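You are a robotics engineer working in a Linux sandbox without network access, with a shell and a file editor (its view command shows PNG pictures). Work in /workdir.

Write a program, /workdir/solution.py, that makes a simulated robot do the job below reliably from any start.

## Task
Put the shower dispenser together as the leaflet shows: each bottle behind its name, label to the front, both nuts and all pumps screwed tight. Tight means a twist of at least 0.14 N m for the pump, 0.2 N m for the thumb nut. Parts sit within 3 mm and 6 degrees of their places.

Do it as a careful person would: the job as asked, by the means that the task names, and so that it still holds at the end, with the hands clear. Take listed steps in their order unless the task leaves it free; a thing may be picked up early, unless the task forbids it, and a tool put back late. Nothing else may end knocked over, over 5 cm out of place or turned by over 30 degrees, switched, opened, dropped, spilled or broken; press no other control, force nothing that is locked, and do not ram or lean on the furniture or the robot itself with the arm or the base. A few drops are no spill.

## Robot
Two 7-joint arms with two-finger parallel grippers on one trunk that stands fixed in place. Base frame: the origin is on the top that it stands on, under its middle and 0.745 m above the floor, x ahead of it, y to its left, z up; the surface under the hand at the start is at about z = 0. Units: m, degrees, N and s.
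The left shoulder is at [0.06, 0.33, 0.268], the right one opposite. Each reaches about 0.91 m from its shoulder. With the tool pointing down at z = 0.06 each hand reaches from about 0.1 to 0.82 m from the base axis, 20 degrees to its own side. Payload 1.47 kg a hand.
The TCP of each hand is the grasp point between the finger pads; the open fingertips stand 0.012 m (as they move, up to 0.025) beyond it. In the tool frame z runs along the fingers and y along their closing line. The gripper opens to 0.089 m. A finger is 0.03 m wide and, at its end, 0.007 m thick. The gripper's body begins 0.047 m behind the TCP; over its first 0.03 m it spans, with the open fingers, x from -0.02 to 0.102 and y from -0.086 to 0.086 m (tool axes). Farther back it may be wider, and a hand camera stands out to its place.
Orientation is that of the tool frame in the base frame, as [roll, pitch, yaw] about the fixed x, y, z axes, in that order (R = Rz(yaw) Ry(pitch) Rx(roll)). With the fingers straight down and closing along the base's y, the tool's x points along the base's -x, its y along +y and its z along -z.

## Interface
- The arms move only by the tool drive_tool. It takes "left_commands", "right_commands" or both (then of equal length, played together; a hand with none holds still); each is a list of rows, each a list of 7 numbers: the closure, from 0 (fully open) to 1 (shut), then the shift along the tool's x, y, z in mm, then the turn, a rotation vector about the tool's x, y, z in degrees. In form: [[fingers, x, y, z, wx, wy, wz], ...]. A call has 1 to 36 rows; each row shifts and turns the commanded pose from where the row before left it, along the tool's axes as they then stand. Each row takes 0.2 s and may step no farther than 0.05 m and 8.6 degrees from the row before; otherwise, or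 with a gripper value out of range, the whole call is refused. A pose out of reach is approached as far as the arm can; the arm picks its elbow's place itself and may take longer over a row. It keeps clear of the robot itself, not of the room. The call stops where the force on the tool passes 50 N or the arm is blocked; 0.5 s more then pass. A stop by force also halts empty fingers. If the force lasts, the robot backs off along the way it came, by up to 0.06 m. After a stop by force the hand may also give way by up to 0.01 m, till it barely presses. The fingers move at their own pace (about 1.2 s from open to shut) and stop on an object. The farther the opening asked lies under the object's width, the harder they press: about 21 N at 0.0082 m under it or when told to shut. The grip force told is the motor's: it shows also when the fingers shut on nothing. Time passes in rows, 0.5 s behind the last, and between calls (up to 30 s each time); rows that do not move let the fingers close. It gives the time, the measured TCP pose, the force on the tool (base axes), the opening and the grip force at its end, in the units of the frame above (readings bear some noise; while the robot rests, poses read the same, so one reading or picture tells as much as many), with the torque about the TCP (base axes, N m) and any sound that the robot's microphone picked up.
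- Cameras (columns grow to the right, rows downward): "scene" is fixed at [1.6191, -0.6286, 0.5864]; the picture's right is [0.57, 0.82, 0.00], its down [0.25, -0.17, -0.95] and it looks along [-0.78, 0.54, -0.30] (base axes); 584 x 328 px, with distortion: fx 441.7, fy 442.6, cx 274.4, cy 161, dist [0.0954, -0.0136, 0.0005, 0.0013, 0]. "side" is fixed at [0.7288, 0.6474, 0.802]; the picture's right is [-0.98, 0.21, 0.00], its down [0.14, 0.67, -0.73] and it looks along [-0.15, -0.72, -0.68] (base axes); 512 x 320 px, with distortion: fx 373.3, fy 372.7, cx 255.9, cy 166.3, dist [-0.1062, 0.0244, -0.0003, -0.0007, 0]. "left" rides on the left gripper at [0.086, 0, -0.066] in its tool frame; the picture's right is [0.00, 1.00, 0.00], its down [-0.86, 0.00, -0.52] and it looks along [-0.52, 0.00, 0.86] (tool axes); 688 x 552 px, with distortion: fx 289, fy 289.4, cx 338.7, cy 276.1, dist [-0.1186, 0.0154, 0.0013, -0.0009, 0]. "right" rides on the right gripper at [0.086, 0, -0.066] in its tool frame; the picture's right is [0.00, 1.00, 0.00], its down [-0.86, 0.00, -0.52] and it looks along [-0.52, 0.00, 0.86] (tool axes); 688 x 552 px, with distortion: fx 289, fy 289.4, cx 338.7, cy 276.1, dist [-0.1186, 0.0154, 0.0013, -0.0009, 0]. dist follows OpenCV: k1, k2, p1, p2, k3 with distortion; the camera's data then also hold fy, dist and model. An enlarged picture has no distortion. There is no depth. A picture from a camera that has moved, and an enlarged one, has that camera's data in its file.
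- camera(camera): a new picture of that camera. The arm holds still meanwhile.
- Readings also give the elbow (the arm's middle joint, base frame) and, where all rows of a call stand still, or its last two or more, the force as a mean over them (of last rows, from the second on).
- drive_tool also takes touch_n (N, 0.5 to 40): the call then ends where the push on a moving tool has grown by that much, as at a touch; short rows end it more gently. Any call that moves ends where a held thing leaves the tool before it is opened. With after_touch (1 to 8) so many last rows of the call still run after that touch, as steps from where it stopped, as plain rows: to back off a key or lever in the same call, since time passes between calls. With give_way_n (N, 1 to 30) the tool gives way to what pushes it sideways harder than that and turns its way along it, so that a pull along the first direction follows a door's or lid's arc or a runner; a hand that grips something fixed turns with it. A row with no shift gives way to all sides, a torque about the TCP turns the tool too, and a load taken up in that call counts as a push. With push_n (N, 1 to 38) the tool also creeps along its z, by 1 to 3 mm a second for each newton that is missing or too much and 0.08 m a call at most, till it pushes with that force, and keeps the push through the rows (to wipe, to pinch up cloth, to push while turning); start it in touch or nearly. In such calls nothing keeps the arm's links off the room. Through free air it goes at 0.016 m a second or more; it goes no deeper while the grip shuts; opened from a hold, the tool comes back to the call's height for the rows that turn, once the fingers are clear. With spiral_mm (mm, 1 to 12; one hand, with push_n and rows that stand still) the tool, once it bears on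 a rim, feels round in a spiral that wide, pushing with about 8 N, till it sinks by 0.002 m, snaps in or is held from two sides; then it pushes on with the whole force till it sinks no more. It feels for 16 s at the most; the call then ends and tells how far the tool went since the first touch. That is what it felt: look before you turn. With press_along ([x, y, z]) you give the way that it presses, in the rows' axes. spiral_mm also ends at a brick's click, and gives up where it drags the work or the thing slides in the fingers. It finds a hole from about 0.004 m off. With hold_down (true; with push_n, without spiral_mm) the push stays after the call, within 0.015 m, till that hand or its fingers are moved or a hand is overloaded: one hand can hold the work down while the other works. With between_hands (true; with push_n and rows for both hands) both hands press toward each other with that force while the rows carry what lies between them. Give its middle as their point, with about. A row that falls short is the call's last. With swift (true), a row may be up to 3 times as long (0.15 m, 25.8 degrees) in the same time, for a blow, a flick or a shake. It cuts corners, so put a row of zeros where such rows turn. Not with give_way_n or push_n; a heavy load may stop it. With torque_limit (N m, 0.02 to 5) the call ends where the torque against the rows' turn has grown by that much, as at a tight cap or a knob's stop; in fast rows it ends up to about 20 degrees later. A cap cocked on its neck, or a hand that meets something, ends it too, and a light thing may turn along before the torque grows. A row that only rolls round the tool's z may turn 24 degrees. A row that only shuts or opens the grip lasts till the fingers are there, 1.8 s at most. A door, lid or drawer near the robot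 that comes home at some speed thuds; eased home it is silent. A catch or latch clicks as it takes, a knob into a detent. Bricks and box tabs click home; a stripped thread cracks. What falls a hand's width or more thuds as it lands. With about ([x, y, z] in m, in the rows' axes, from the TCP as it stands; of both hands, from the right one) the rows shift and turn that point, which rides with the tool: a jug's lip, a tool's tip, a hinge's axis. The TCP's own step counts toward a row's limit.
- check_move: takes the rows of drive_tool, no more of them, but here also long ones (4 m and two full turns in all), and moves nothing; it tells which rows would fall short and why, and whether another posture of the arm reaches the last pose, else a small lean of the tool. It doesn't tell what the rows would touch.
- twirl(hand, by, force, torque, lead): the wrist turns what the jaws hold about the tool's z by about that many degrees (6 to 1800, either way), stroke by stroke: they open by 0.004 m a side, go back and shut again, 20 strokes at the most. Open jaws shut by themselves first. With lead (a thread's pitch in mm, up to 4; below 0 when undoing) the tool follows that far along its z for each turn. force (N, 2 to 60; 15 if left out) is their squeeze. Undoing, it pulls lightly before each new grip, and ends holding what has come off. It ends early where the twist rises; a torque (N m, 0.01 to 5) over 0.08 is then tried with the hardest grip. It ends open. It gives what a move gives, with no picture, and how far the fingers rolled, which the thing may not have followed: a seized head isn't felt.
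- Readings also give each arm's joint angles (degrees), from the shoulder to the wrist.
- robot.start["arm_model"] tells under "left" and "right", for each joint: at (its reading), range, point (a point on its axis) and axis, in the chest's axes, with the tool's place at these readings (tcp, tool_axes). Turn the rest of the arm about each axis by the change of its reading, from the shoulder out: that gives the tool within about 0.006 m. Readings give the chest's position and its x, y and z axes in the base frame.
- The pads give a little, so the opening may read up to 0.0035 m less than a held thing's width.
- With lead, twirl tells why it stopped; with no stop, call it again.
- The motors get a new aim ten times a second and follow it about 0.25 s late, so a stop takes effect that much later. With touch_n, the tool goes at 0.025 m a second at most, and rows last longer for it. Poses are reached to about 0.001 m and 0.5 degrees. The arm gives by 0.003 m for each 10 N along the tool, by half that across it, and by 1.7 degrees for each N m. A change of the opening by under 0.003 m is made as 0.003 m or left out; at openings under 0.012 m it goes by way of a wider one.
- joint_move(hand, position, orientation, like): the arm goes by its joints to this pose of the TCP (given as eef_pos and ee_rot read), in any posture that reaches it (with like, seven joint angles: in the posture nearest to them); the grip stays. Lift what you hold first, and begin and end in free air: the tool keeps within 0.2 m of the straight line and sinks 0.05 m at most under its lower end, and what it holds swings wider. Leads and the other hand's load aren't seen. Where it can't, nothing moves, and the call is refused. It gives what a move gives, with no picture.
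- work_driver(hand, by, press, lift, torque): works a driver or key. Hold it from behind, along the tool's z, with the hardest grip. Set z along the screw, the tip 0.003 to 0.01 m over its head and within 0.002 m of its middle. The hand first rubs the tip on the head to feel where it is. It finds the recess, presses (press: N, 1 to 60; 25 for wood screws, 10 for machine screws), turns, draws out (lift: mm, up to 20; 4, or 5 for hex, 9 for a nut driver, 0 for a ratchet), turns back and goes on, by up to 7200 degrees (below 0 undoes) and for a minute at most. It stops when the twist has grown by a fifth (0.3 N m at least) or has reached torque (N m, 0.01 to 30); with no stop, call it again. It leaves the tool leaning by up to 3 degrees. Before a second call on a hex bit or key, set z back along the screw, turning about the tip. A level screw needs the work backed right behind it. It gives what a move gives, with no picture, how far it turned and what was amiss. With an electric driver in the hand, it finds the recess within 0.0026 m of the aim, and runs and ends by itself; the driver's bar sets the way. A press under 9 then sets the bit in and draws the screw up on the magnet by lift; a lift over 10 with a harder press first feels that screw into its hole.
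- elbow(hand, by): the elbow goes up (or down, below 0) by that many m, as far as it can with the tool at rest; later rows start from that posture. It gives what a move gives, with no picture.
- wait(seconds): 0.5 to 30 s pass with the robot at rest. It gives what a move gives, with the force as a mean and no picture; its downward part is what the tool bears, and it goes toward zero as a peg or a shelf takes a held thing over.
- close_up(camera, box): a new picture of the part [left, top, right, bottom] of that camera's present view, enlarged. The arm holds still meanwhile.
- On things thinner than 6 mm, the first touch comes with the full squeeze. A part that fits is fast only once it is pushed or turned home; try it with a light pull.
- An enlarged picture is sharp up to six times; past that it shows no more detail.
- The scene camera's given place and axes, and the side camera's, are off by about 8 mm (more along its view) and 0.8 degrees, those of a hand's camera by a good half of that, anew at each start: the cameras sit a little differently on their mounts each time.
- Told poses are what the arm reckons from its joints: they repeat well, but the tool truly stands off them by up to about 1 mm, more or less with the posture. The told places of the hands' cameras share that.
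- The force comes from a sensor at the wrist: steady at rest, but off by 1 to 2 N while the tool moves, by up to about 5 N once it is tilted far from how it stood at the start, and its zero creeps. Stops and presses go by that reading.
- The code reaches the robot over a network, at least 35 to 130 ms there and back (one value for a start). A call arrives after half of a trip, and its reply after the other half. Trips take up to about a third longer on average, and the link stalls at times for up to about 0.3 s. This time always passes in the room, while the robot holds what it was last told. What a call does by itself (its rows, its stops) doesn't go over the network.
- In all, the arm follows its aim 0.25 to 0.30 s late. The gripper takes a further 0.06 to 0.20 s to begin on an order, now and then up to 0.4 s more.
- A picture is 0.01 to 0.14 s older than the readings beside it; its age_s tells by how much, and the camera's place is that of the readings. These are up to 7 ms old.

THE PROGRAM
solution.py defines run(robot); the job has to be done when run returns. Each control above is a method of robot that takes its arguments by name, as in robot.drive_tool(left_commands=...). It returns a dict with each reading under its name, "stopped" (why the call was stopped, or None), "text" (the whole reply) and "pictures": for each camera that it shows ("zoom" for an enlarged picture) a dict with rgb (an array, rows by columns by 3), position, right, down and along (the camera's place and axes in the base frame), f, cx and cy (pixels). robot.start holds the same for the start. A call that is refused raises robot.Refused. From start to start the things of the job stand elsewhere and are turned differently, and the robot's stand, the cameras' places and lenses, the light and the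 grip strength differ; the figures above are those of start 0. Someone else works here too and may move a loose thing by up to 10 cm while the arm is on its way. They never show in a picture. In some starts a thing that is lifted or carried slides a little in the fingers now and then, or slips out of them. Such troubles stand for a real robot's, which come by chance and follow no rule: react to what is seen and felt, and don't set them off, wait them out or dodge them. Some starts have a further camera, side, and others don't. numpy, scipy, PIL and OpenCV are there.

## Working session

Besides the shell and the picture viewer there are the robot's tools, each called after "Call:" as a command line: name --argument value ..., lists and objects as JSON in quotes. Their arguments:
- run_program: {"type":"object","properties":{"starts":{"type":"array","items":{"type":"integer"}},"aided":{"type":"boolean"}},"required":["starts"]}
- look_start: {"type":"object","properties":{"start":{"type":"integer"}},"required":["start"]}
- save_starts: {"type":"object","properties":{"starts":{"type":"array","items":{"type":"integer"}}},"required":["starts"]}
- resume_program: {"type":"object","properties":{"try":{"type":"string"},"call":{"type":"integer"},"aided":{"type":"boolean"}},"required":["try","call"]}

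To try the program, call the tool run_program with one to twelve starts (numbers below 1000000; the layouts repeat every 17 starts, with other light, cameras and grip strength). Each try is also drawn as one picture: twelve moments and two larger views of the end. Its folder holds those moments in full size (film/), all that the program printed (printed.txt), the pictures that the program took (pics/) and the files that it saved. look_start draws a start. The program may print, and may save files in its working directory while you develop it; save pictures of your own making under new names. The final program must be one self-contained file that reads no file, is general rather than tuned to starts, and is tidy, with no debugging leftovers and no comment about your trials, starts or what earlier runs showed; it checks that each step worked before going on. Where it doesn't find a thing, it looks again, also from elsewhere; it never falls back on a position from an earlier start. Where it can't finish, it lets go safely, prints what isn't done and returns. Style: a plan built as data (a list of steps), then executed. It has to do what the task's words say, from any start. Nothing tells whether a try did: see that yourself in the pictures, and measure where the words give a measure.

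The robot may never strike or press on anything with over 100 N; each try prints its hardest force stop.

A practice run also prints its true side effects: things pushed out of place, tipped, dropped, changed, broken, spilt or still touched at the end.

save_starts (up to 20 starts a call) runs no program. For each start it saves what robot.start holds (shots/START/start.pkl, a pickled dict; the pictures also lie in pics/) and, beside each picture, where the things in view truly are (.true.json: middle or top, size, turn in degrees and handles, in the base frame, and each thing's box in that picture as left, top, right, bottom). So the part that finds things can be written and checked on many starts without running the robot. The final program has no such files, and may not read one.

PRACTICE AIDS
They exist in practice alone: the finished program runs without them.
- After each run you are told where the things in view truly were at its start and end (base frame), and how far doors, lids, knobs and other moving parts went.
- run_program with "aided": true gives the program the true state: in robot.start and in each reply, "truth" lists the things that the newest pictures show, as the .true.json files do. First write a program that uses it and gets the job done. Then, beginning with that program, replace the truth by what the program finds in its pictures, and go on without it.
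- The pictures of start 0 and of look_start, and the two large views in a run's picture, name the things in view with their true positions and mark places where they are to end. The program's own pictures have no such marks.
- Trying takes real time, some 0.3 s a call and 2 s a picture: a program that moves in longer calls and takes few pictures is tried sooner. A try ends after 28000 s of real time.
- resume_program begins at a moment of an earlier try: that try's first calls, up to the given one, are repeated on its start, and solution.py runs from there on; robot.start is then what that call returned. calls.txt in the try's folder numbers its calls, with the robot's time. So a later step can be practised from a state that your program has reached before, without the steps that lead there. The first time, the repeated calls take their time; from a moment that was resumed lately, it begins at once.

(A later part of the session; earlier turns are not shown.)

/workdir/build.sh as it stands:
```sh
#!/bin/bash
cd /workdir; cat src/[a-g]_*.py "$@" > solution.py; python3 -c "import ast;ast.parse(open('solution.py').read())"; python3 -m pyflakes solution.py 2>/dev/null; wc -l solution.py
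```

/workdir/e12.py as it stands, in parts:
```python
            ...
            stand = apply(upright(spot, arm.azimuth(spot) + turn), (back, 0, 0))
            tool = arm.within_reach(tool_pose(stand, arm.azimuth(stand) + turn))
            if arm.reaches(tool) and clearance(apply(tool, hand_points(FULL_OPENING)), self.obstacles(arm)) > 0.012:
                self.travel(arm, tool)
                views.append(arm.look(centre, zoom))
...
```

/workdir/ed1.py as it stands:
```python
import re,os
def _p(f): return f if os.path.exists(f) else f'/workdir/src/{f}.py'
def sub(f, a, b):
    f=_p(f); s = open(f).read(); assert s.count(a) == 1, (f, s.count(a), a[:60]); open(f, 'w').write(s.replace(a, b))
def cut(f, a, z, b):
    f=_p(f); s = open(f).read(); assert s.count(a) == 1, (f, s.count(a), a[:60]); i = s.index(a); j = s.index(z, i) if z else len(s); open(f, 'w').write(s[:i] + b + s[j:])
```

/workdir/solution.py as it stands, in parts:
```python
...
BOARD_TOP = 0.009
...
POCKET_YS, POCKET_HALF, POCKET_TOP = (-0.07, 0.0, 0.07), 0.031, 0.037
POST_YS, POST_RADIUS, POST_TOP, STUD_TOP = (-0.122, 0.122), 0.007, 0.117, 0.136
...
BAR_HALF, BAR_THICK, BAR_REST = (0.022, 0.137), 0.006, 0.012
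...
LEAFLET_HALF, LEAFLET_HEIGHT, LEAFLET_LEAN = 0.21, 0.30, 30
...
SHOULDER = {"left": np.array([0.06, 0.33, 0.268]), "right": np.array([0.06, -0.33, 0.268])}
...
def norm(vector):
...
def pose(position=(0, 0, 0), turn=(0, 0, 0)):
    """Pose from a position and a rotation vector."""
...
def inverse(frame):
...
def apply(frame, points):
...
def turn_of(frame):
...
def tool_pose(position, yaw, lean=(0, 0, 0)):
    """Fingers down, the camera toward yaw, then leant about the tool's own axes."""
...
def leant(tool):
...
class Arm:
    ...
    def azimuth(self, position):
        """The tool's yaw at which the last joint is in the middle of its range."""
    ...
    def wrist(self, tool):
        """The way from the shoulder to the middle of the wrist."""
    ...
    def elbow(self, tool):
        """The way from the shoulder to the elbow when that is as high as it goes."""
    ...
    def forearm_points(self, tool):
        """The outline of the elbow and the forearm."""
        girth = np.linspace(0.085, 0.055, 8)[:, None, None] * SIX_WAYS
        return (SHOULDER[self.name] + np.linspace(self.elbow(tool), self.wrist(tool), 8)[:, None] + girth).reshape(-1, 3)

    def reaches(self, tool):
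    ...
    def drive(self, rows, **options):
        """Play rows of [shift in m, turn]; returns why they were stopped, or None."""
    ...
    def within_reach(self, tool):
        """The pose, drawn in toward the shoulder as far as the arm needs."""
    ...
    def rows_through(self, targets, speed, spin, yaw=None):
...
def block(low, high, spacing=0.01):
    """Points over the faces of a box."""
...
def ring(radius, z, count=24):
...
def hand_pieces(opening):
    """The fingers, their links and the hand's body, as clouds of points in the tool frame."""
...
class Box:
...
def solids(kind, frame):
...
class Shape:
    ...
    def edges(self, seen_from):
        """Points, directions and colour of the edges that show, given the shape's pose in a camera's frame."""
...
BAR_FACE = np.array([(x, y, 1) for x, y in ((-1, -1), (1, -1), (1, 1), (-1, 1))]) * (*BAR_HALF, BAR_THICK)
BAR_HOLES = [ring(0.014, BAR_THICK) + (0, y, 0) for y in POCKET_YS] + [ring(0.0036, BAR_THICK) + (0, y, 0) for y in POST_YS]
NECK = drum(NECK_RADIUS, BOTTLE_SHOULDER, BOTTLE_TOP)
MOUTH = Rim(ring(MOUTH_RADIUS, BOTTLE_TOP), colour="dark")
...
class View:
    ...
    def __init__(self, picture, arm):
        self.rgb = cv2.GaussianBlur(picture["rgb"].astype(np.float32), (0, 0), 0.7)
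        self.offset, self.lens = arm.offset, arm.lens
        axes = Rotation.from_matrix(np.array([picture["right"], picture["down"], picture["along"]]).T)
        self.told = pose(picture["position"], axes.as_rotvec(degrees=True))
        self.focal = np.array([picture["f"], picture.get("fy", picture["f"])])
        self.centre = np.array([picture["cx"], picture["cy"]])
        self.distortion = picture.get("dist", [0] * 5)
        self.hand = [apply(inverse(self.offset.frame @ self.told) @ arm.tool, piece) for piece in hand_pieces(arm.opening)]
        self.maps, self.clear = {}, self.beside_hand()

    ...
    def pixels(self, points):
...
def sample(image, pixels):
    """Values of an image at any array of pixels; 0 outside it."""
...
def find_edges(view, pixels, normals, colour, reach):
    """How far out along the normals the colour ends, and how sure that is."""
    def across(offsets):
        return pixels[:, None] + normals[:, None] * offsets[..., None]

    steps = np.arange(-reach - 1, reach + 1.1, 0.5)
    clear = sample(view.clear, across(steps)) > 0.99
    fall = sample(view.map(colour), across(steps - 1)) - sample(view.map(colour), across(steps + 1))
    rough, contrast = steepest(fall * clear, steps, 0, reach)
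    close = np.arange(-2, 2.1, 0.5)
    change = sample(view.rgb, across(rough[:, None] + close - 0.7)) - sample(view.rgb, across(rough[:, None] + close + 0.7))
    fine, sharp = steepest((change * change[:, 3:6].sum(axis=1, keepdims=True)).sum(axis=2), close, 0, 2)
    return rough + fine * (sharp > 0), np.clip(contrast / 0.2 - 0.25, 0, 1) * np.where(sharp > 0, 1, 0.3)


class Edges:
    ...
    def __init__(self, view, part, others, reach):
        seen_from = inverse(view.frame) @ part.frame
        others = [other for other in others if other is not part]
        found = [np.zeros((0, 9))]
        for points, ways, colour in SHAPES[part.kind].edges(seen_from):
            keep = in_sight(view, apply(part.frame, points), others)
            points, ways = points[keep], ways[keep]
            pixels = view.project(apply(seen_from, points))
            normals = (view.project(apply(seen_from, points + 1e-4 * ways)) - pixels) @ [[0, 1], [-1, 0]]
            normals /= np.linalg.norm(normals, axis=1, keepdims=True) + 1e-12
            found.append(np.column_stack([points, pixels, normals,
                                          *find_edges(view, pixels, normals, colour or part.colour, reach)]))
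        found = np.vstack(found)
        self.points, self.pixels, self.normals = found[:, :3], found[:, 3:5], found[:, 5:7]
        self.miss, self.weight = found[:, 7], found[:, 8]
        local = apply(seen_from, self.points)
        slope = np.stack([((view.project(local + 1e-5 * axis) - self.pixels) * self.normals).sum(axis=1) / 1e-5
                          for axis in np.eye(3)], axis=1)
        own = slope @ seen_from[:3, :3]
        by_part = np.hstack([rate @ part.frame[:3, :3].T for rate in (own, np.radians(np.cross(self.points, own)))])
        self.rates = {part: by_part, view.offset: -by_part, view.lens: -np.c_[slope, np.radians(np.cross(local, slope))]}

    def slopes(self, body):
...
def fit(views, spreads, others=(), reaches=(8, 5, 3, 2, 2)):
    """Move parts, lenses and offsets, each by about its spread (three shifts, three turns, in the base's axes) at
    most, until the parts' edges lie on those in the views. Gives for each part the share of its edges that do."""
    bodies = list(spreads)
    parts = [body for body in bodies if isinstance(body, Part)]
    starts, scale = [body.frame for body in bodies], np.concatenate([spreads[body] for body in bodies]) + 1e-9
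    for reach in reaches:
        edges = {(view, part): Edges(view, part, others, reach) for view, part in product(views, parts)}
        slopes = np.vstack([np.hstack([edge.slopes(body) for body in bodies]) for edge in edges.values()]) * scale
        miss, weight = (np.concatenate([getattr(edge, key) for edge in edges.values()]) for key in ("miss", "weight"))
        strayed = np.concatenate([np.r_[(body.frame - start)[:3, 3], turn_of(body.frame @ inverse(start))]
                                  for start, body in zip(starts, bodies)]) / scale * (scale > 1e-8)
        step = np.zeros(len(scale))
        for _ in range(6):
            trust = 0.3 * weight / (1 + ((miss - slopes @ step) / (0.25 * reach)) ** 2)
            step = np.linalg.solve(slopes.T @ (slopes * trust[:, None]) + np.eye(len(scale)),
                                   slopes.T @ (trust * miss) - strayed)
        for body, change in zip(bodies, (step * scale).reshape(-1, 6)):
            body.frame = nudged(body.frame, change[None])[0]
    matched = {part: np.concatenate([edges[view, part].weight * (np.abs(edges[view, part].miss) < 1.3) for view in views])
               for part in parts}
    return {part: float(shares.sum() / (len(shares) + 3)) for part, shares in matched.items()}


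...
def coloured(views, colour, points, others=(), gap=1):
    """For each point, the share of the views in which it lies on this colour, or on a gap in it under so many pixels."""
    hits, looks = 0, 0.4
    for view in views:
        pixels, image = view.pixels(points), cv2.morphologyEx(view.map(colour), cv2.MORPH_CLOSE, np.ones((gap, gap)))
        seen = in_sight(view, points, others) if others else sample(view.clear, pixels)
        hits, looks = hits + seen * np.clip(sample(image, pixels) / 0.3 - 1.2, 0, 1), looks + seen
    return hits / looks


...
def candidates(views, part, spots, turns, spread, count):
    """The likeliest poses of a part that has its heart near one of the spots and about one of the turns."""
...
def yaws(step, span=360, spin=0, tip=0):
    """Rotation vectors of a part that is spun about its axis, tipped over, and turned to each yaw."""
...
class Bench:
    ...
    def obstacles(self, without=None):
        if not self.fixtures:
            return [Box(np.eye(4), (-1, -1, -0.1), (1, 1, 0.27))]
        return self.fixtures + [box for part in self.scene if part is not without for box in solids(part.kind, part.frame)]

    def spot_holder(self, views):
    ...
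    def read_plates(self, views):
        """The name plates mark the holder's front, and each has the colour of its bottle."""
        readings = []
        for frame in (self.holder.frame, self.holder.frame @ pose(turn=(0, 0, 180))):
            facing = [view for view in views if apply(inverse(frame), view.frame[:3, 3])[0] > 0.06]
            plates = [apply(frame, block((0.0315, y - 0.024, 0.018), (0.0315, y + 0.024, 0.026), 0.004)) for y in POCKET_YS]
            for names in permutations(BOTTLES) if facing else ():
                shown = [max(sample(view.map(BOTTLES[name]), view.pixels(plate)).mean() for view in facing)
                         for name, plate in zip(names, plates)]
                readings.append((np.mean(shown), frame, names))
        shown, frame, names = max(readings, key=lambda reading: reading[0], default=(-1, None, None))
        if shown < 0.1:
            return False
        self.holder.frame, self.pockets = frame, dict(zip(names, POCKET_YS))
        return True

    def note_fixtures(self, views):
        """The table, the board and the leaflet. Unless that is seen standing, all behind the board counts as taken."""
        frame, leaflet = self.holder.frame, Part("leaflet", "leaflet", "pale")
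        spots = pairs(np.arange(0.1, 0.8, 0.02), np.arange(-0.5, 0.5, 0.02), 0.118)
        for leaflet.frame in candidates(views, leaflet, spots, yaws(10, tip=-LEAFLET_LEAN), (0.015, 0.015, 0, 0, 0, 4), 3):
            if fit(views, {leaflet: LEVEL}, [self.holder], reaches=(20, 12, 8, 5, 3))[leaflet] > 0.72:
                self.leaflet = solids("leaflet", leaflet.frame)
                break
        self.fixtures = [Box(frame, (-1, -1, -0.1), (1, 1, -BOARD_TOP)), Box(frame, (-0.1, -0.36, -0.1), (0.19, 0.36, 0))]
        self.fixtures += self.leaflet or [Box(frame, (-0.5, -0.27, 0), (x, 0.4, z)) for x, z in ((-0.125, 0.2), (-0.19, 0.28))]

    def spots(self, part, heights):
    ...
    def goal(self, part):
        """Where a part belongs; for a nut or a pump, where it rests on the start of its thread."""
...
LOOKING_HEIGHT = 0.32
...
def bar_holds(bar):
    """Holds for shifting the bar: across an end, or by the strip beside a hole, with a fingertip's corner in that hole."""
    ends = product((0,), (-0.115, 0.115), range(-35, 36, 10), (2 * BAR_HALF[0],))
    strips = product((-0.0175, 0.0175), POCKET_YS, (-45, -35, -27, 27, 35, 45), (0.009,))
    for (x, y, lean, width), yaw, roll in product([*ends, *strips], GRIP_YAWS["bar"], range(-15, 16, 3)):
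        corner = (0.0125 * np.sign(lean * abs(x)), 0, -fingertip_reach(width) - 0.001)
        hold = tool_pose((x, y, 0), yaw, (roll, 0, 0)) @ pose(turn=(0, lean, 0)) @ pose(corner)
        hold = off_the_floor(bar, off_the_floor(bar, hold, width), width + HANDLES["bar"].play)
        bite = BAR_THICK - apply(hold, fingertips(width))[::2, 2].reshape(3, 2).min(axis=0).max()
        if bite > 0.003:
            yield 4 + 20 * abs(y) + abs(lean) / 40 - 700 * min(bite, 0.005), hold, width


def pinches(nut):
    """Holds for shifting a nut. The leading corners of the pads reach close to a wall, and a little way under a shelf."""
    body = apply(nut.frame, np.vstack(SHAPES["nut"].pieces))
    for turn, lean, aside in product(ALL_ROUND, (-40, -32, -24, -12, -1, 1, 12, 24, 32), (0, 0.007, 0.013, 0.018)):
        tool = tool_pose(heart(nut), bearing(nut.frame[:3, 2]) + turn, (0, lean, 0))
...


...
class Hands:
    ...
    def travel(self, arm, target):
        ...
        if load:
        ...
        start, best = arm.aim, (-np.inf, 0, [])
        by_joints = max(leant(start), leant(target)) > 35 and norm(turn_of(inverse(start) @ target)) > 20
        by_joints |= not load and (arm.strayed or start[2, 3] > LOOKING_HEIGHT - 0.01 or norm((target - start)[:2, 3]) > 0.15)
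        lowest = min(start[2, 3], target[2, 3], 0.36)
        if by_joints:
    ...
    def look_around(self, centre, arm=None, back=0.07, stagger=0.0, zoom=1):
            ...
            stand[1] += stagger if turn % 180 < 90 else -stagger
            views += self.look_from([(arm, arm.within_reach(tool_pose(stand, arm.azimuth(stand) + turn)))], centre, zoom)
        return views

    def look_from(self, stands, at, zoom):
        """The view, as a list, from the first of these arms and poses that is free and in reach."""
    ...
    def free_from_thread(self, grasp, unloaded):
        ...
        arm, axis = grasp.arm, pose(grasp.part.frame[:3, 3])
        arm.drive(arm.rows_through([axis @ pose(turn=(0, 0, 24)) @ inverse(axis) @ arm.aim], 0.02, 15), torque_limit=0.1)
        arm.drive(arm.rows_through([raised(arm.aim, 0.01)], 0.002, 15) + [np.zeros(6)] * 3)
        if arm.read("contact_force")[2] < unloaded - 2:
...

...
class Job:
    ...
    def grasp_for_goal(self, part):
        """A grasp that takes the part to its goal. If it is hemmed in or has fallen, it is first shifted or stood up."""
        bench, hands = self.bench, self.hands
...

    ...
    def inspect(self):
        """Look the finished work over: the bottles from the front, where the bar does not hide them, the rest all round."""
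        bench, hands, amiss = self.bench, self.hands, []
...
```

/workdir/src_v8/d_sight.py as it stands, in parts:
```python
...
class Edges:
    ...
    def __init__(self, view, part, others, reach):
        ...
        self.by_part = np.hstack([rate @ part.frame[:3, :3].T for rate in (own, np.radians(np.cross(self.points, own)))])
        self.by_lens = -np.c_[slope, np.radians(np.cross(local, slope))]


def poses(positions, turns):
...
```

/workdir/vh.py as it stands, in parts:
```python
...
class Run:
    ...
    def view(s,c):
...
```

```bash
cd /workdir && cat > e28.py <<'EOF'
from ed1 import *
sub('b_arm','''        return (SHOULDER[self.name] + np.linspace(self.elbow(tool), self.wrist(tool), 8)[:, None] + girth).reshape(-1, 3)
''','''        axis = SHOULDER[self.name] + np.linspace(self.elbow(tool), self.wrist(tool), 8)
        return (axis[:, None] + girth).reshape(-1, 3)
''')
sub('d_sight','''BAR_HOLES = [ring(0.014, BAR_THICK) + (0, y, 0) for y in POCKET_YS] + [ring(0.0036, BAR_THICK) + (0, y, 0) for y in POST_YS]
''','''BAR_HOLES = [ring(radius, BAR_THICK) + (0, y, 0) for radius, ys in ((0.014, POCKET_YS), (0.0036, POST_YS)) for y in ys]
''')
sub('d_sight','''        self.hand = [apply(inverse(self.offset.frame @ self.told) @ arm.tool, piece) for piece in hand_pieces(arm.opening)]
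''','''        tool = inverse(self.offset.frame @ self.told) @ arm.tool
        self.hand = [apply(tool, piece) for piece in hand_pieces(arm.opening)]
''')
sub('d_sight','''    change = sample(view.rgb, across(rough[:, None] + close - 0.7)) - sample(view.rgb, across(rough[:, None] + close + 0.7))
''','''    change = np.subtract(*(sample(view.rgb, across(rough[:, None] + close + side)) for side in (-0.7, 0.7)))
''')
sub('d_sight','''        self.rates = {part: by_part, view.offset: -by_part, view.lens: -np.c_[slope, np.radians(np.cross(local, slope))]}
''','''        by_lens = -np.c_[slope, np.radians(np.cross(local, slope))]
        self.rates = {part: by_part, view.offset: -by_part, view.lens: by_lens}
''')
sub('d_sight','''    matched = {part: np.concatenate([edges[view, part].weight * (np.abs(edges[view, part].miss) < 1.3) for view in views])
               for part in parts}
''','''    matched = {part: np.concatenate([edges[view, part].matched for view in views]) for part in parts}
''')
sub('d_sight','''        self.miss, self.weight = found[:, 7], found[:, 8]
''','''        self.miss, self.weight = found[:, 7], found[:, 8]
        self.matched = self.weight * (np.abs(self.miss) < 1.3)
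''')
sub('d_sight','''For each point, the share of the views in which it lies on this colour, or on a gap in it under so many pixels.''','''For each point, the share of the views in which it lies on this colour; gaps under so many pixels are closed.''')
sub('e_bench','''        return self.fixtures + [box for part in self.scene if part is not without for box in solids(part.kind, part.frame)]
''','''        parts = [part for part in self.scene if part is not without]
        return self.fixtures + [box for part in parts for box in solids(part.kind, part.frame)]
''')
sub('e_bench','''        readings = []
''','''        readings, face = [], block((0.0315, -0.024, 0.018), (0.0315, 0.024, 0.026), 0.004)
''')
sub('e_bench','''            plates = [apply(frame, block((0.0315, y - 0.024, 0.018), (0.0315, y + 0.024, 0.026), 0.004)) for y in POCKET_YS]
''','''            plates = [apply(frame, face + (0, y, 0)) for y in POCKET_YS]
''')
sub('e_bench','''        for leaflet.frame in candidates(views, leaflet, spots, yaws(10, tip=-LEAFLET_LEAN), (0.015, 0.015, 0, 0, 0, 4), 3):
''','''        turns, spread = yaws(10, tip=-LEAFLET_LEAN), (0.015, 0.015, 0, 0, 0, 4)
        for leaflet.frame in candidates(views, leaflet, spots, turns, spread, 3):
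''')
sub('e_bench','''        self.fixtures = [Box(frame, (-1, -1, -0.1), (1, 1, -BOARD_TOP)), Box(frame, (-0.1, -0.36, -0.1), (0.19, 0.36, 0))]
        self.fixtures += self.leaflet or [Box(frame, (-0.5, -0.27, 0), (x, 0.4, z)) for x, z in ((-0.125, 0.2), (-0.19, 0.28))]
''','''        table, board = Box(frame, (-1, -1, -0.1), (1, 1, -BOARD_TOP)), Box(frame, (-0.1, -0.36, -0.1), (0.19, 0.36, 0))
        behind = [Box(frame, (-0.5, -0.27, 0), (x, 0.4, z)) for x, z in ((-0.125, 0.2), (-0.19, 0.28))]
        self.fixtures = [table, board, *(self.leaflet or behind)]
''')
sub('f_hands','''Holds for shifting the bar: across an end, or by the strip beside a hole, with a fingertip's corner in that hole.''','''Holds for shifting the bar: across an end, or by the strip beside a hole, with a fingertip's corner in it.''')
sub('f_hands','''Holds for shifting a nut. The leading corners of the pads reach close to a wall, and a little way under a shelf.''','''Holds for shifting a nut. The pads' leading corners reach close to a wall, and a little way under a shelf.''')
sub('f_hands','''        by_joints = max(leant(start), leant(target)) > 35 and norm(turn_of(inverse(start) @ target)) > 20
        by_joints |= not load and (arm.strayed or start[2, 3] > LOOKING_HEIGHT - 0.01 or norm((target - start)[:2, 3]) > 0.15)
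''','''        turning = max(leant(start), leant(target)) > 35 and norm(turn_of(inverse(start) @ target)) > 20
        high, far = start[2, 3] > LOOKING_HEIGHT - 0.01, norm((target - start)[:2, 3]) > 0.15
        by_joints = turning or (not load and (high or far or arm.strayed))
''')
sub('f_hands','''            views += self.look_from([(arm, arm.within_reach(tool_pose(stand, arm.azimuth(stand) + turn)))], centre, zoom)
''','''            tool = arm.within_reach(tool_pose(stand, arm.azimuth(stand) + turn))
            views += self.look_from([(arm, tool)], centre, zoom)
''')
sub('f_hands','''        arm.drive(arm.rows_through([axis @ pose(turn=(0, 0, 24)) @ inverse(axis) @ arm.aim], 0.02, 15), torque_limit=0.1)
''','''        turned_back = axis @ pose(turn=(0, 0, 24)) @ inverse(axis) @ arm.aim
        arm.drive(arm.rows_through([turned_back], 0.02, 15), torque_limit=0.1)
''')
sub('g_job','''A grasp that takes the part to its goal. If it is hemmed in or has fallen, it is first shifted or stood up.''','''A grasp that takes the part to its goal. One that is hemmed in or has fallen is first shifted or stood up.''')
sub('g_job','''Look the finished work over: the bottles from the front, where the bar does not hide them, the rest all round.''','''Look the work over: the bottles from the front, where the bar does not hide them, the rest all round.''')
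EOF
python3 e28.py; awk 'length>120 {print FILENAME":"FNR": "$0}' src/*.py; ./build.sh; tail -45 solution.py; grep -n "open(\|pickle\|truth\|json\|sleep" solution.py; python3 t99.py | head -3; timeout 100 python3 t109.py 0 | head -4;  timeout 100 python3 t88.py 1 | head -3; md5sum solution.py
```

```text
2058 solution.py
            match = bench.recheck(part, front if part.kind == "bottle" else around, (0.003, 0.003, 0.002, 0, 0, 3))
            if match < 0.35 or not (bench.screwed_down if part.kind in THREADS else bench.in_place)(part):
                amiss.append(part.name)
        if amiss:
            raise Setback("not seen in place: " + ", ".join(amiss))

    def clear_hands(self):
        for arm in self.hands.arms:
            self.hands.park(arm)


PLAN = [("find the holder", Job.find_holder), ("find the parts", Job.find_parts)]
PLAN += [(f"stand the {name} behind its name", Job.fit_part, name) for name in BOTTLES]
PLAN += [("lay the locking bar over the necks", Job.fit_part, "locking bar")]
PLAN += [step for name in NUTS + PUMPS
         for step in ((f"set {name} on its thread", Job.fit_part, name), (f"screw {name} tight", Job.screw, name))]
PLAN += [("look the work over", Job.inspect), ("clear the hands", Job.clear_hands)]
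ATTEMPTS = 12

# A fit that has no edges or no views to go by ends in a ValueError.
TROUBLES = (Setback, ValueError)


def carry_out(job, title, action, *arguments):
    """Try a step until it works; tells whether it did."""
    for _ in range(ATTEMPTS):
        try:
            action(job, *arguments)
            return True
        except TROUBLES as trouble:
            print(f"{title}: {trouble}")
        with suppress(*TROUBLES):
            job.hands.let_go()
    return False


def run(robot):
    job = Job(robot)
    for number, step in enumerate(PLAN):
        if not carry_out(job, *step):
            with suppress(*TROUBLES):
                job.clear_hands()
            print("Not done:", "; ".join(step[0] for step in PLAN[number:]))
            return
    print("The dispenser is put together.")
0 r0,r0,r0,r0 r0,r0,l0,r0 r0,r0,r0,r0 | ['r0'] ['l0', 'l0', 'l0', 'l0']
1 r0,r0,l0,r0 r0,r0,r0,r0 r0,r0,r0,r0 | ['l0'] ['l0', 'l0', 'l0', 'l0']
2 r0,r0,r0,r0 r0,r0,r0,r0 r0,r0,r0,r0 | ['l0'] ['l0', 'l0', 'l0', 'l0']
036_start19 2 [  0.6 -11.1   0.3] [10.2  2.9  0.1] True [-0.2  0.   0.2] 2.0
036_start32 15 [ 1.5  0.4 -0.8] [ 2.6 -1.7 -0.4] True [ 1.3 -0.4 -0.2] 1.7
037_start47 13 [ 0.9  2.5 -0.3] [-2.7  1.4 -0.2] True [ 0.2 -0.1 -0. ] 1.5
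037_start49 15 None [ 1.  2. -0.] True [ 1.1  0.7 -0. ] 1.8
036_start23 6 ... ... ... ...
036_start4 4 ... ... ... ...
049_start48 14 ... ... ... ...
03e7822f9d7e2b3cc494387f700de1fc  solution.pyTraceback (most recent call last):
  File "/workdir/t109.py", line 11, in <module>
    print(rn,num(rn)%17,e0,None if f is None else e(f),ok,e(B.holder.frame) if ok else '',round(dt,1),flush=True)
    ~~~~~^^^^^^^^^^^^^^^^^^^^^^^^^^^^^^^^^^^^^^^^^^^^^^^^^^^^^^^^^^^^^^^^^^^^^^^^^^^^^^^^^^^^^^^^^^^^^^^^^^^^^^^^
BrokenPipeError: [Errno 32] Broken pipe
Exception ignored on flushing sys.stdout:
BrokenPipeError: [Errno 32] Broken pipe
```

```bash
cd /workdir && cp -r src src_v13 && cp solution.py final_v13.py
```

```text
(no output)
```

Call:
run_program --starts '[152,153,154,155,156,157,158,159]'

```text
start 152: the program ran to its end; ended at 938 s after 473 calls; force stops 0; side effects: none; picture: runs/053_start152/film.png
truly, at the start (base frame, m): shampoo bottle middle [0.56, -0.338, 0.075], turned 96.0 degrees; shower gel bottle middle [0.47, -0.28, 0.075], turned 82.0 degrees; hand soap bottle middle [0.647, -0.358, 0.075], turned 171.0 degrees; locking bar middle [0.655, -0.08, 0.024], turned 90.0 degrees; pump middle [0.635, 0.197, 0.091], turned -180.0 degrees; pump middle [0.56, 0.197, 0.091], turned -180.0 degrees; pump middle [0.485, 0.197, 0.091], turned -180.0 degrees; thumb nut middle [0.642, 0.092, 0.017], turned -142.0 degrees; thumb nut middle [0.572, 0.091, 0.017], turned 90.0 degrees; shower dispenser leaflet middle [0.229, -0.043, 0.133], turned 86.0 degrees; red t-shirt middle [0.54, 0.736, 0.028], its own corners (two of the hem, then the upper outer ends) [[0.603, 0.718, 0.002], [0.574, 0.805, 0.002], [0.544, 0.832, 0.001], [0.584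, 0.654, 0.001]], the middle of its top edge [0.44, 0.757, 0.002], 20% lying open; dispenser holder middle [0.515, -0.08, 0.077], turned 90.0 degrees; beige work board middle [0.56, -0.08, 0.061], turned 90.0 degrees
truly, at the end (base frame, m): shampoo bottle middle [0.515, -0.15, 0.087], turned 88.0 degrees; shower gel bottle middle [0.515, -0.08, 0.087], turned 88.0 degrees; hand soap bottle middle [0.515, -0.01, 0.087], turned 88.0 degrees; locking bar middle [0.515, -0.079, 0.129], turned 90.0 degrees; pump middle [0.522, -0.01, 0.11], turned 91.0 degrees; pump middle [0.522, -0.08, 0.11], turned 92.0 degrees; pump middle [0.522, -0.15, 0.11], turned 87.0 degrees; thumb nut middle [0.515, 0.042, 0.14], turned -145.0 degrees; thumb nut middle [0.515, -0.202, 0.14], turned 88.0 degrees
find the holder: the holder is not in sight
stand the shampoo bottle behind its name: the right hand did not arrive (stopped in row 7 (right hand): the held thing left the tool; the commanded pose is now the measured one)
stand the shampoo bottle behind its name: the right hand did not arrive (stopped in row 4 (right hand): the held thing left the tool; the commanded pose is now the measured one)
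The dispenser is put together.

start 153: the program ran to its end; ended at 917 s after 418 calls; force stops 0; side effects: none; picture: runs/053_start153/film.png
truly, at the start (base frame, m): shampoo bottle middle [0.56, -0.288, 0.075], turned 96.0 degrees; shower gel bottle middle [0.47, -0.23, 0.075], turned 82.0 degrees; hand soap bottle middle [0.642, -0.324, 0.075], turned 167.0 degrees; locking bar middle [0.655, -0.03, 0.024], turned 90.0 degrees; pump middle [0.635, 0.247, 0.091], turned -180.0 degrees; pump middle [0.56, 0.247, 0.091], turned -180.0 degrees; pump middle [0.485, 0.247, 0.091], turned -180.0 degrees; thumb nut middle [0.65, 0.16, 0.017], turned 90.0 degrees; thumb nut middle [0.57, 0.16, 0.017], turned 90.0 degrees; shower dispenser leaflet middle [0.235, 0.001, 0.133], turned 105.0 degrees; dispenser holder middle [0.515, -0.03, 0.077], turned 90.0 degrees; red t-shirt middle [0.54, 0.786, 0.028], its own corners (two of the hem, then the upper outer ends) [[0.603, 0.768, 0.002], [0.574, 0.855, 0.002], [0.544, 0.882, 0.001], [0.584, 0.704, 0.001]], the middle of its top edge [0.44, 0.807, 0.002], 20% lying open; beige work board middle [0.56, -0.03, 0.061], turned 90.0 degrees
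truly, at the end (base frame, m): shampoo bottle middle [0.515, -0.1, 0.087], turned 88.0 degrees; shower gel bottle middle [0.515, -0.03, 0.087], turned 88.0 degrees; hand soap bottle middle [0.515, 0.04, 0.087], turned 88.0 degrees; locking bar middle [0.515, -0.029, 0.129], turned 90.0 degrees; pump middle [0.523, 0.041, 0.11], turned 92.0 degrees; pump middle [0.523, -0.029, 0.11], turned 92.0 degrees; pump middle [0.522, -0.1, 0.11], turned 91.0 degrees; thumb nut middle [0.515, -0.152, 0.14], turned -16.0 degrees; thumb nut middle [0.515, 0.092, 0.14], turned 105.0 degrees
The dispenser is put together.

start 154: the program ran to its end; ended at 854 s after 402 calls; force stops 0; side effects: none; picture: runs/053_start154/film.png
truly, at the start (base frame, m): shampoo bottle middle [0.56, -0.188, 0.075], turned 96.0 degrees; shower gel bottle middle [0.47, -0.13, 0.075], turned 82.0 degrees; hand soap bottle middle [0.65, -0.246, 0.075], turned 94.0 degrees; locking bar middle [0.655, 0.07, 0.024], turned 90.0 degrees; pump middle [0.635, 0.347, 0.091], turned -180.0 degrees; pump middle [0.56, 0.347, 0.091], turned -180.0 degrees; pump middle [0.485, 0.347, 0.091], turned -180.0 degrees; thumb nut middle [0.631, 0.269, 0.017], turned -164.0 degrees; thumb nut middle [0.553, 0.275, 0.017], turned -91.0 degrees; shower dispenser leaflet middle [0.271, 0.178, 0.133], turned 98.0 degrees; dispenser holder middle [0.515, 0.07, 0.077], turned 90.0 degrees; beige work board middle [0.56, 0.07, 0.061], turned 90.0 degrees
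truly, at the end (base frame, m): shampoo bottle middle [0.515, 0.0, 0.087], turned 88.0 degrees; shower gel bottle middle [0.515, 0.07, 0.087], turned 88.0 degrees; hand soap bottle middle [0.515, 0.14, 0.087], turned 88.0 degrees; locking bar middle [0.515, 0.071, 0.129], turned 90.0 degrees; pump middle [0.522, 0.14, 0.11], turned 89.0 degrees; pump middle [0.522, 0.07, 0.11], turned 89.0 degrees; pump middle [0.523, 0.0, 0.11], turned 89.0 degrees; thumb nut middle [0.515, -0.052, 0.14], turned -125.0 degrees; thumb nut middle [0.515, 0.192, 0.14], turned -46.0 degrees; shower dispenser leaflet middle [0.271, 0.178, 0.133], turned 98.0 degrees
The dispenser is put together.

start 155: the program ran to its end; ended at 829 s after 401 calls; force stops 0; side effects: none; picture: runs/053_start155/film.png
truly, at the start (base frame, m): shampoo bottle middle [0.576, -0.176, 0.075], turned 31.0 degrees; shower gel bottle middle [0.47, -0.13, 0.075], turned 82.0 degrees; hand soap bottle middle [0.666, -0.239, 0.075], turned -76.0 degrees; locking bar middle [0.655, 0.07, 0.024], turned 90.0 degrees; pump middle [0.635, 0.347, 0.091], turned -180.0 degrees; pump middle [0.56, 0.347, 0.091], turned -180.0 degrees; pump middle [0.485, 0.347, 0.091], turned -180.0 degrees; thumb nut middle [0.65, 0.26, 0.017], turned 90.0 degrees; thumb nut middle [0.578, 0.267, 0.017], turned 37.0 degrees; shower dispenser leaflet middle [0.233, 0.099, 0.133], turned 89.0 degrees; dispenser holder middle [0.515, 0.07, 0.077], turned 90.0 degrees; beige work board middle [0.56, 0.07, 0.061], turned 90.0 degrees
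truly, at the end (base frame, m): shampoo bottle middle [0.515, 0.0, 0.087], turned 88.0 degrees; shower gel bottle middle [0.515, 0.07, 0.087], turned 88.0 degrees; hand soap bottle middle [0.515, 0.14, 0.087], turned 88.0 degrees; locking bar middle [0.516, 0.071, 0.129], turned 90.0 degrees; pump middle [0.523, 0.14, 0.11], turned 90.0 degrees; pump middle [0.523, 0.07, 0.11], turned 91.0 degrees; pump middle [0.523, 0.0, 0.11], turned 91.0 degrees; thumb nut middle [0.515, -0.052, 0.14], turned 82.0 degrees; thumb nut middle [0.516, 0.192, 0.14], turned 96.0 degrees; shower dispenser leaflet middle [0.233, 0.099, 0.133], turned 89.0 degrees
The dispenser is put together.

start 156: the program ran to its end; ended at 900 s after 415 calls; force stops 0; side effects: none; picture: runs/053_start156/film.png
truly, at the start (base frame, m): shampoo bottle middle [0.56, -0.288, 0.075], turned 96.0 degrees; shower gel bottle middle [0.483, -0.245, 0.075], turned -31.0 degrees; hand soap bottle middle [0.637, -0.327, 0.075], turned -9.0 degrees; locking bar middle [0.655, -0.03, 0.024], turned 90.0 degrees; pump middle [0.635, 0.247, 0.091], turned -180.0 degrees; pump middle [0.56, 0.247, 0.091], turned -180.0 degrees; pump middle [0.485, 0.247, 0.091], turned -180.0 degrees; thumb nut middle [0.618, 0.149, 0.017], turned -155.0 degrees; thumb nut middle [0.57, 0.16, 0.017], turned 90.0 degrees; shower dispenser leaflet middle [0.22, -0.015, 0.133], turned 84.0 degrees; dispenser holder middle [0.515, -0.03, 0.077], turned 90.0 degrees; beige work board middle [0.56, -0.03, 0.061], turned 90.0 degrees
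truly, at the end (base frame, m): shampoo bottle middle [0.516, -0.1, 0.087], turned 88.0 degrees; shower gel bottle middle [0.516, -0.03, 0.087], turned 88.0 degrees; hand soap bottle middle [0.516, 0.04, 0.087], turned 88.0 degrees; locking bar middle [0.515, -0.03, 0.129], turned 90.0 degrees; pump middle [0.523, 0.04, 0.11], turned 91.0 degrees; pump middle [0.523, -0.03, 0.11], turned 91.0 degrees; pump middle [0.523, -0.099, 0.11], turned 92.0 degrees; thumb nut middle [0.516, -0.152, 0.14], turned 110.0 degrees; thumb nut middle [0.515, 0.092, 0.14], turned 103.0 degrees
The dispenser is put together.

start 157: the program ran to its end; ended at 1186 s after 592 calls; force stops 0; side effects: none; picture: runs/053_start157/film.png
truly, at the start (base frame, m): shampoo bottle middle [0.56, -0.288, 0.075], turned 96.0 degrees; shower gel bottle middle [0.47, -0.23, 0.075], turned 82.0 degrees; hand soap bottle middle [0.65, -0.346, 0.075], turned 94.0 degrees; locking bar middle [0.655, -0.03, 0.024], turned 90.0 degrees; pump middle [0.635, 0.247, 0.091], turned -180.0 degrees; pump middle [0.56, 0.247, 0.091], turned -180.0 degrees; pump middle [0.485, 0.247, 0.091], turned -180.0 degrees; thumb nut middle [0.662, 0.148, 0.017], turned -32.0 degrees; thumb nut middle [0.57, 0.16, 0.017], turned 90.0 degrees; red t-shirt middle [0.54, 0.786, 0.028], its own corners (two of the hem, then the upper outer ends) [[0.603, 0.768, 0.002], [0.574, 0.855, 0.002], [0.544, 0.882, 0.001], [0.584, 0.704, 0.001]], the middle of its top edge [0.44, 0.807, 0.002], 20% lying open; shower dispenser leaflet middle [0.223, 0.019, 0.133], turned 86.0 degrees; dispenser holder middle [0.515, -0.03, 0.077], turned 90.0 degrees
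truly, at the end (base frame, m): shampoo bottle middle [0.515, -0.1, 0.087], turned 88.0 degrees; shower gel bottle middle [0.515, -0.03, 0.087], turned 88.0 degrees; hand soap bottle middle [0.515, 0.04, 0.087], turned 88.0 degrees; locking bar middle [0.515, -0.03, 0.129], turned 90.0 degrees; pump middle [0.522, 0.04, 0.11], turned 91.0 degrees; pump middle [0.523, -0.03, 0.11], turned 92.0 degrees; pump middle [0.523, -0.1, 0.11], turned 93.0 degrees; thumb nut middle [0.516, -0.152, 0.14], turned -126.0 degrees; thumb nut middle [0.515, 0.092, 0.14], turned 107.0 degrees; shower dispenser leaflet middle [0.223, 0.019, 0.133], turned 86.0 degrees
stand the shampoo bottle behind its name: the right hand did not arrive (stopped in row 4 (right hand): the held thing left the tool; the commanded pose is now the measured one)
stand the shampoo bottle behind its name: the right hand did not arrive (stopped in row 4 (right hand): the held thing left the tool; the commanded pose is now the measured one)
stand the hand soap bottle behind its name: the right hand did not arrive (stopped in row 11 (right hand): the held thing left the tool; the commanded pose is now the measured one)
stand the hand soap bottle behind its name: the fingers did not close on the hand soap bottle
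lay the locking bar over the necks: the right hand did not arrive (stopped in row 5 (right hand): the held thing left the tool; the commanded pose is now the measured one)
The dispenser is put together.

start 158: the program ran to its end; ended at 963 s after 487 calls; force stops 0; side effects: none; picture: runs/053_start158/film.png
truly, at the start (base frame, m): shampoo bottle middle [0.574, -0.177, 0.075], turned 158.0 degrees; shower gel bottle middle [0.47, -0.13, 0.075], turned 82.0 degrees; hand soap bottle middle [0.658, -0.232, 0.075], turned 104.0 degrees; locking bar middle [0.655, 0.07, 0.024], turned 90.0 degrees; pump middle [0.635, 0.347, 0.091], turned -180.0 degrees; pump middle [0.56, 0.347, 0.091], turned -180.0 degrees; pump middle [0.485, 0.347, 0.091], turned -180.0 degrees; thumb nut middle [0.65, 0.26, 0.017], turned 90.0 degrees; thumb nut middle [0.57, 0.26, 0.017], turned 90.0 degrees; shower dispenser leaflet middle [0.261, 0.136, 0.133], turned 94.0 degrees; dispenser holder middle [0.515, 0.07, 0.077], turned 90.0 degrees; beige work board middle [0.56, 0.07, 0.061], turned 90.0 degrees
truly, at the end (base frame, m): shampoo bottle middle [0.515, 0.0, 0.087], turned 88.0 degrees; shower gel bottle middle [0.515, 0.07, 0.087], turned 88.0 degrees; hand soap bottle middle [0.515, 0.14, 0.087], turned 88.0 degrees; locking bar middle [0.515, 0.069, 0.129], turned 90.0 degrees; pump middle [0.522, 0.14, 0.11], turned 92.0 degrees; pump middle [0.522, 0.07, 0.11], turned 91.0 degrees; pump middle [0.522, 0.0, 0.11], turned 91.0 degrees; thumb nut middle [0.515, -0.052, 0.14], turned 77.0 degrees; thumb nut middle [0.515, 0.192, 0.14], turned 108.0 degrees; shower dispenser leaflet middle [0.261, 0.136, 0.133], turned 94.0 degrees
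stand the hand soap bottle behind its name: the right hand did not arrive (stopped in row 11 (right hand): the held thing left the tool; the commanded pose is now the measured one)
stand the hand soap bottle behind its name: the right hand did not arrive (stopped in row 4 (right hand): the held thing left the tool; the commanded pose is now the measured one)
set thumb nut 2 on its thread: the left hand did not arrive (stopped in row 4 (left hand): the held thing left the tool; the commanded pose is now the measured one)
The dispenser is put together.

start 159: the program ran to its end; ended at 1337 s after 788 calls; force stops 0; side effects: none; picture: runs/053_start159/film.png
truly, at the start (base frame, m): shampoo bottle middle [0.263, -0.175, 0.075], turned 51.0 degrees; shower gel bottle middle [0.221, -0.064, 0.075], turned 56.0 degrees; hand soap bottle middle [0.286, -0.28, 0.075], turned 49.0 degrees; locking bar middle [0.513, -0.06, 0.024], turned 45.0 degrees; pump middle [0.695, 0.15, 0.091], turned 135.0 degrees; pump middle [0.642, 0.203, 0.091], turned 135.0 degrees; pump middle [0.588, 0.256, 0.091], turned 135.0 degrees; thumb nut middle [0.644, 0.093, 0.017], turned 11.0 degrees; thumb nut middle [0.587, 0.134, 0.017], turned 45.0 degrees; shower dispenser leaflet middle [0.269, 0.297, 0.133], turned 67.0 degrees; dispenser holder middle [0.414, 0.039, 0.077], turned 45.0 degrees; beige work board middle [0.445, 0.007, 0.061], turned 45.0 degrees
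truly, at the end (base frame, m): shampoo bottle middle [0.364, -0.01, 0.087], turned 45.0 degrees; shower gel bottle middle [0.089, -0.155, 0.033], turned 45.0 degrees; hand soap bottle middle [0.286, -0.28, 0.075], turned 49.0 degrees; locking bar middle [0.513, -0.06, 0.024], turned 45.0 degrees; pump middle [0.695, 0.15, 0.091], turned 135.0 degrees; pump middle [0.642, 0.203, 0.091], turned 135.0 degrees; pump middle [0.588, 0.256, 0.091], turned 135.0 degrees; thumb nut middle [0.644, 0.093, 0.017], turned 11.0 degrees; thumb nut middle [0.587, 0.134, 0.017], turned 45.0 degrees; shower dispenser leaflet middle [0.269, 0.297, 0.133], turned 67.0 degrees
stand the shampoo bottle behind its name: the right hand did not arrive (stopped in row 10 (right hand): the held thing left the tool; the commanded pose is now the measured one)
stand the shampoo bottle behind its name: joint_move was refused: it found no way there; nothing moved
stand the shampoo bottle behind its name: joint_move was refused: it found no way there; nothing moved
stand the shower gel bottle behind its name: the right hand did not arrive (stopped in row 5 (right hand): the held thing left the tool; the commanded pose is now the measured one)
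stand the shower gel bottle behind its name: the right hand did not arrive (out of reach)
stand the shower gel bottle behind its name: joint_move was refused: it found no way there; nothing moved
stand the shower gel bottle behind its name: the shower gel bottle is not to be found
stand the shower gel bottle behind its name: the shower gel bottle is not to be found
stand the shower gel bottle behind its name: the shower gel bottle is not to be found
stand the shower gel bottle behind its name: the shower gel bottle is not to be found
stand the shower gel bottle behind its name: the shower gel bottle is not to be found
stand the shower gel bottle behind its name: the shower gel bottle is not to be found
stand the shower gel bottle behind its name: the shower gel bottle is not to be found
stand the shower gel bottle behind its name: the shower gel bottle is not to be found
stand the shower gel bottle behind its name: the shower gel bottle is not to be found
Not done: stand the shower gel bottle behind its name; stand the hand soap bottle behind its name; lay the locking bar over the necks; set thumb nut 1 on its thread; screw thumb nut 1 tight; set thumb nut 2 on its thread; screw thumb nut 2 tight; set pump 1 on its thread; screw pump 1 tight; set pump 2 on its thread; screw pump 2 tight; set pump 3 on its thread; screw pump 3 tight; look the work over; clear the hands
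```

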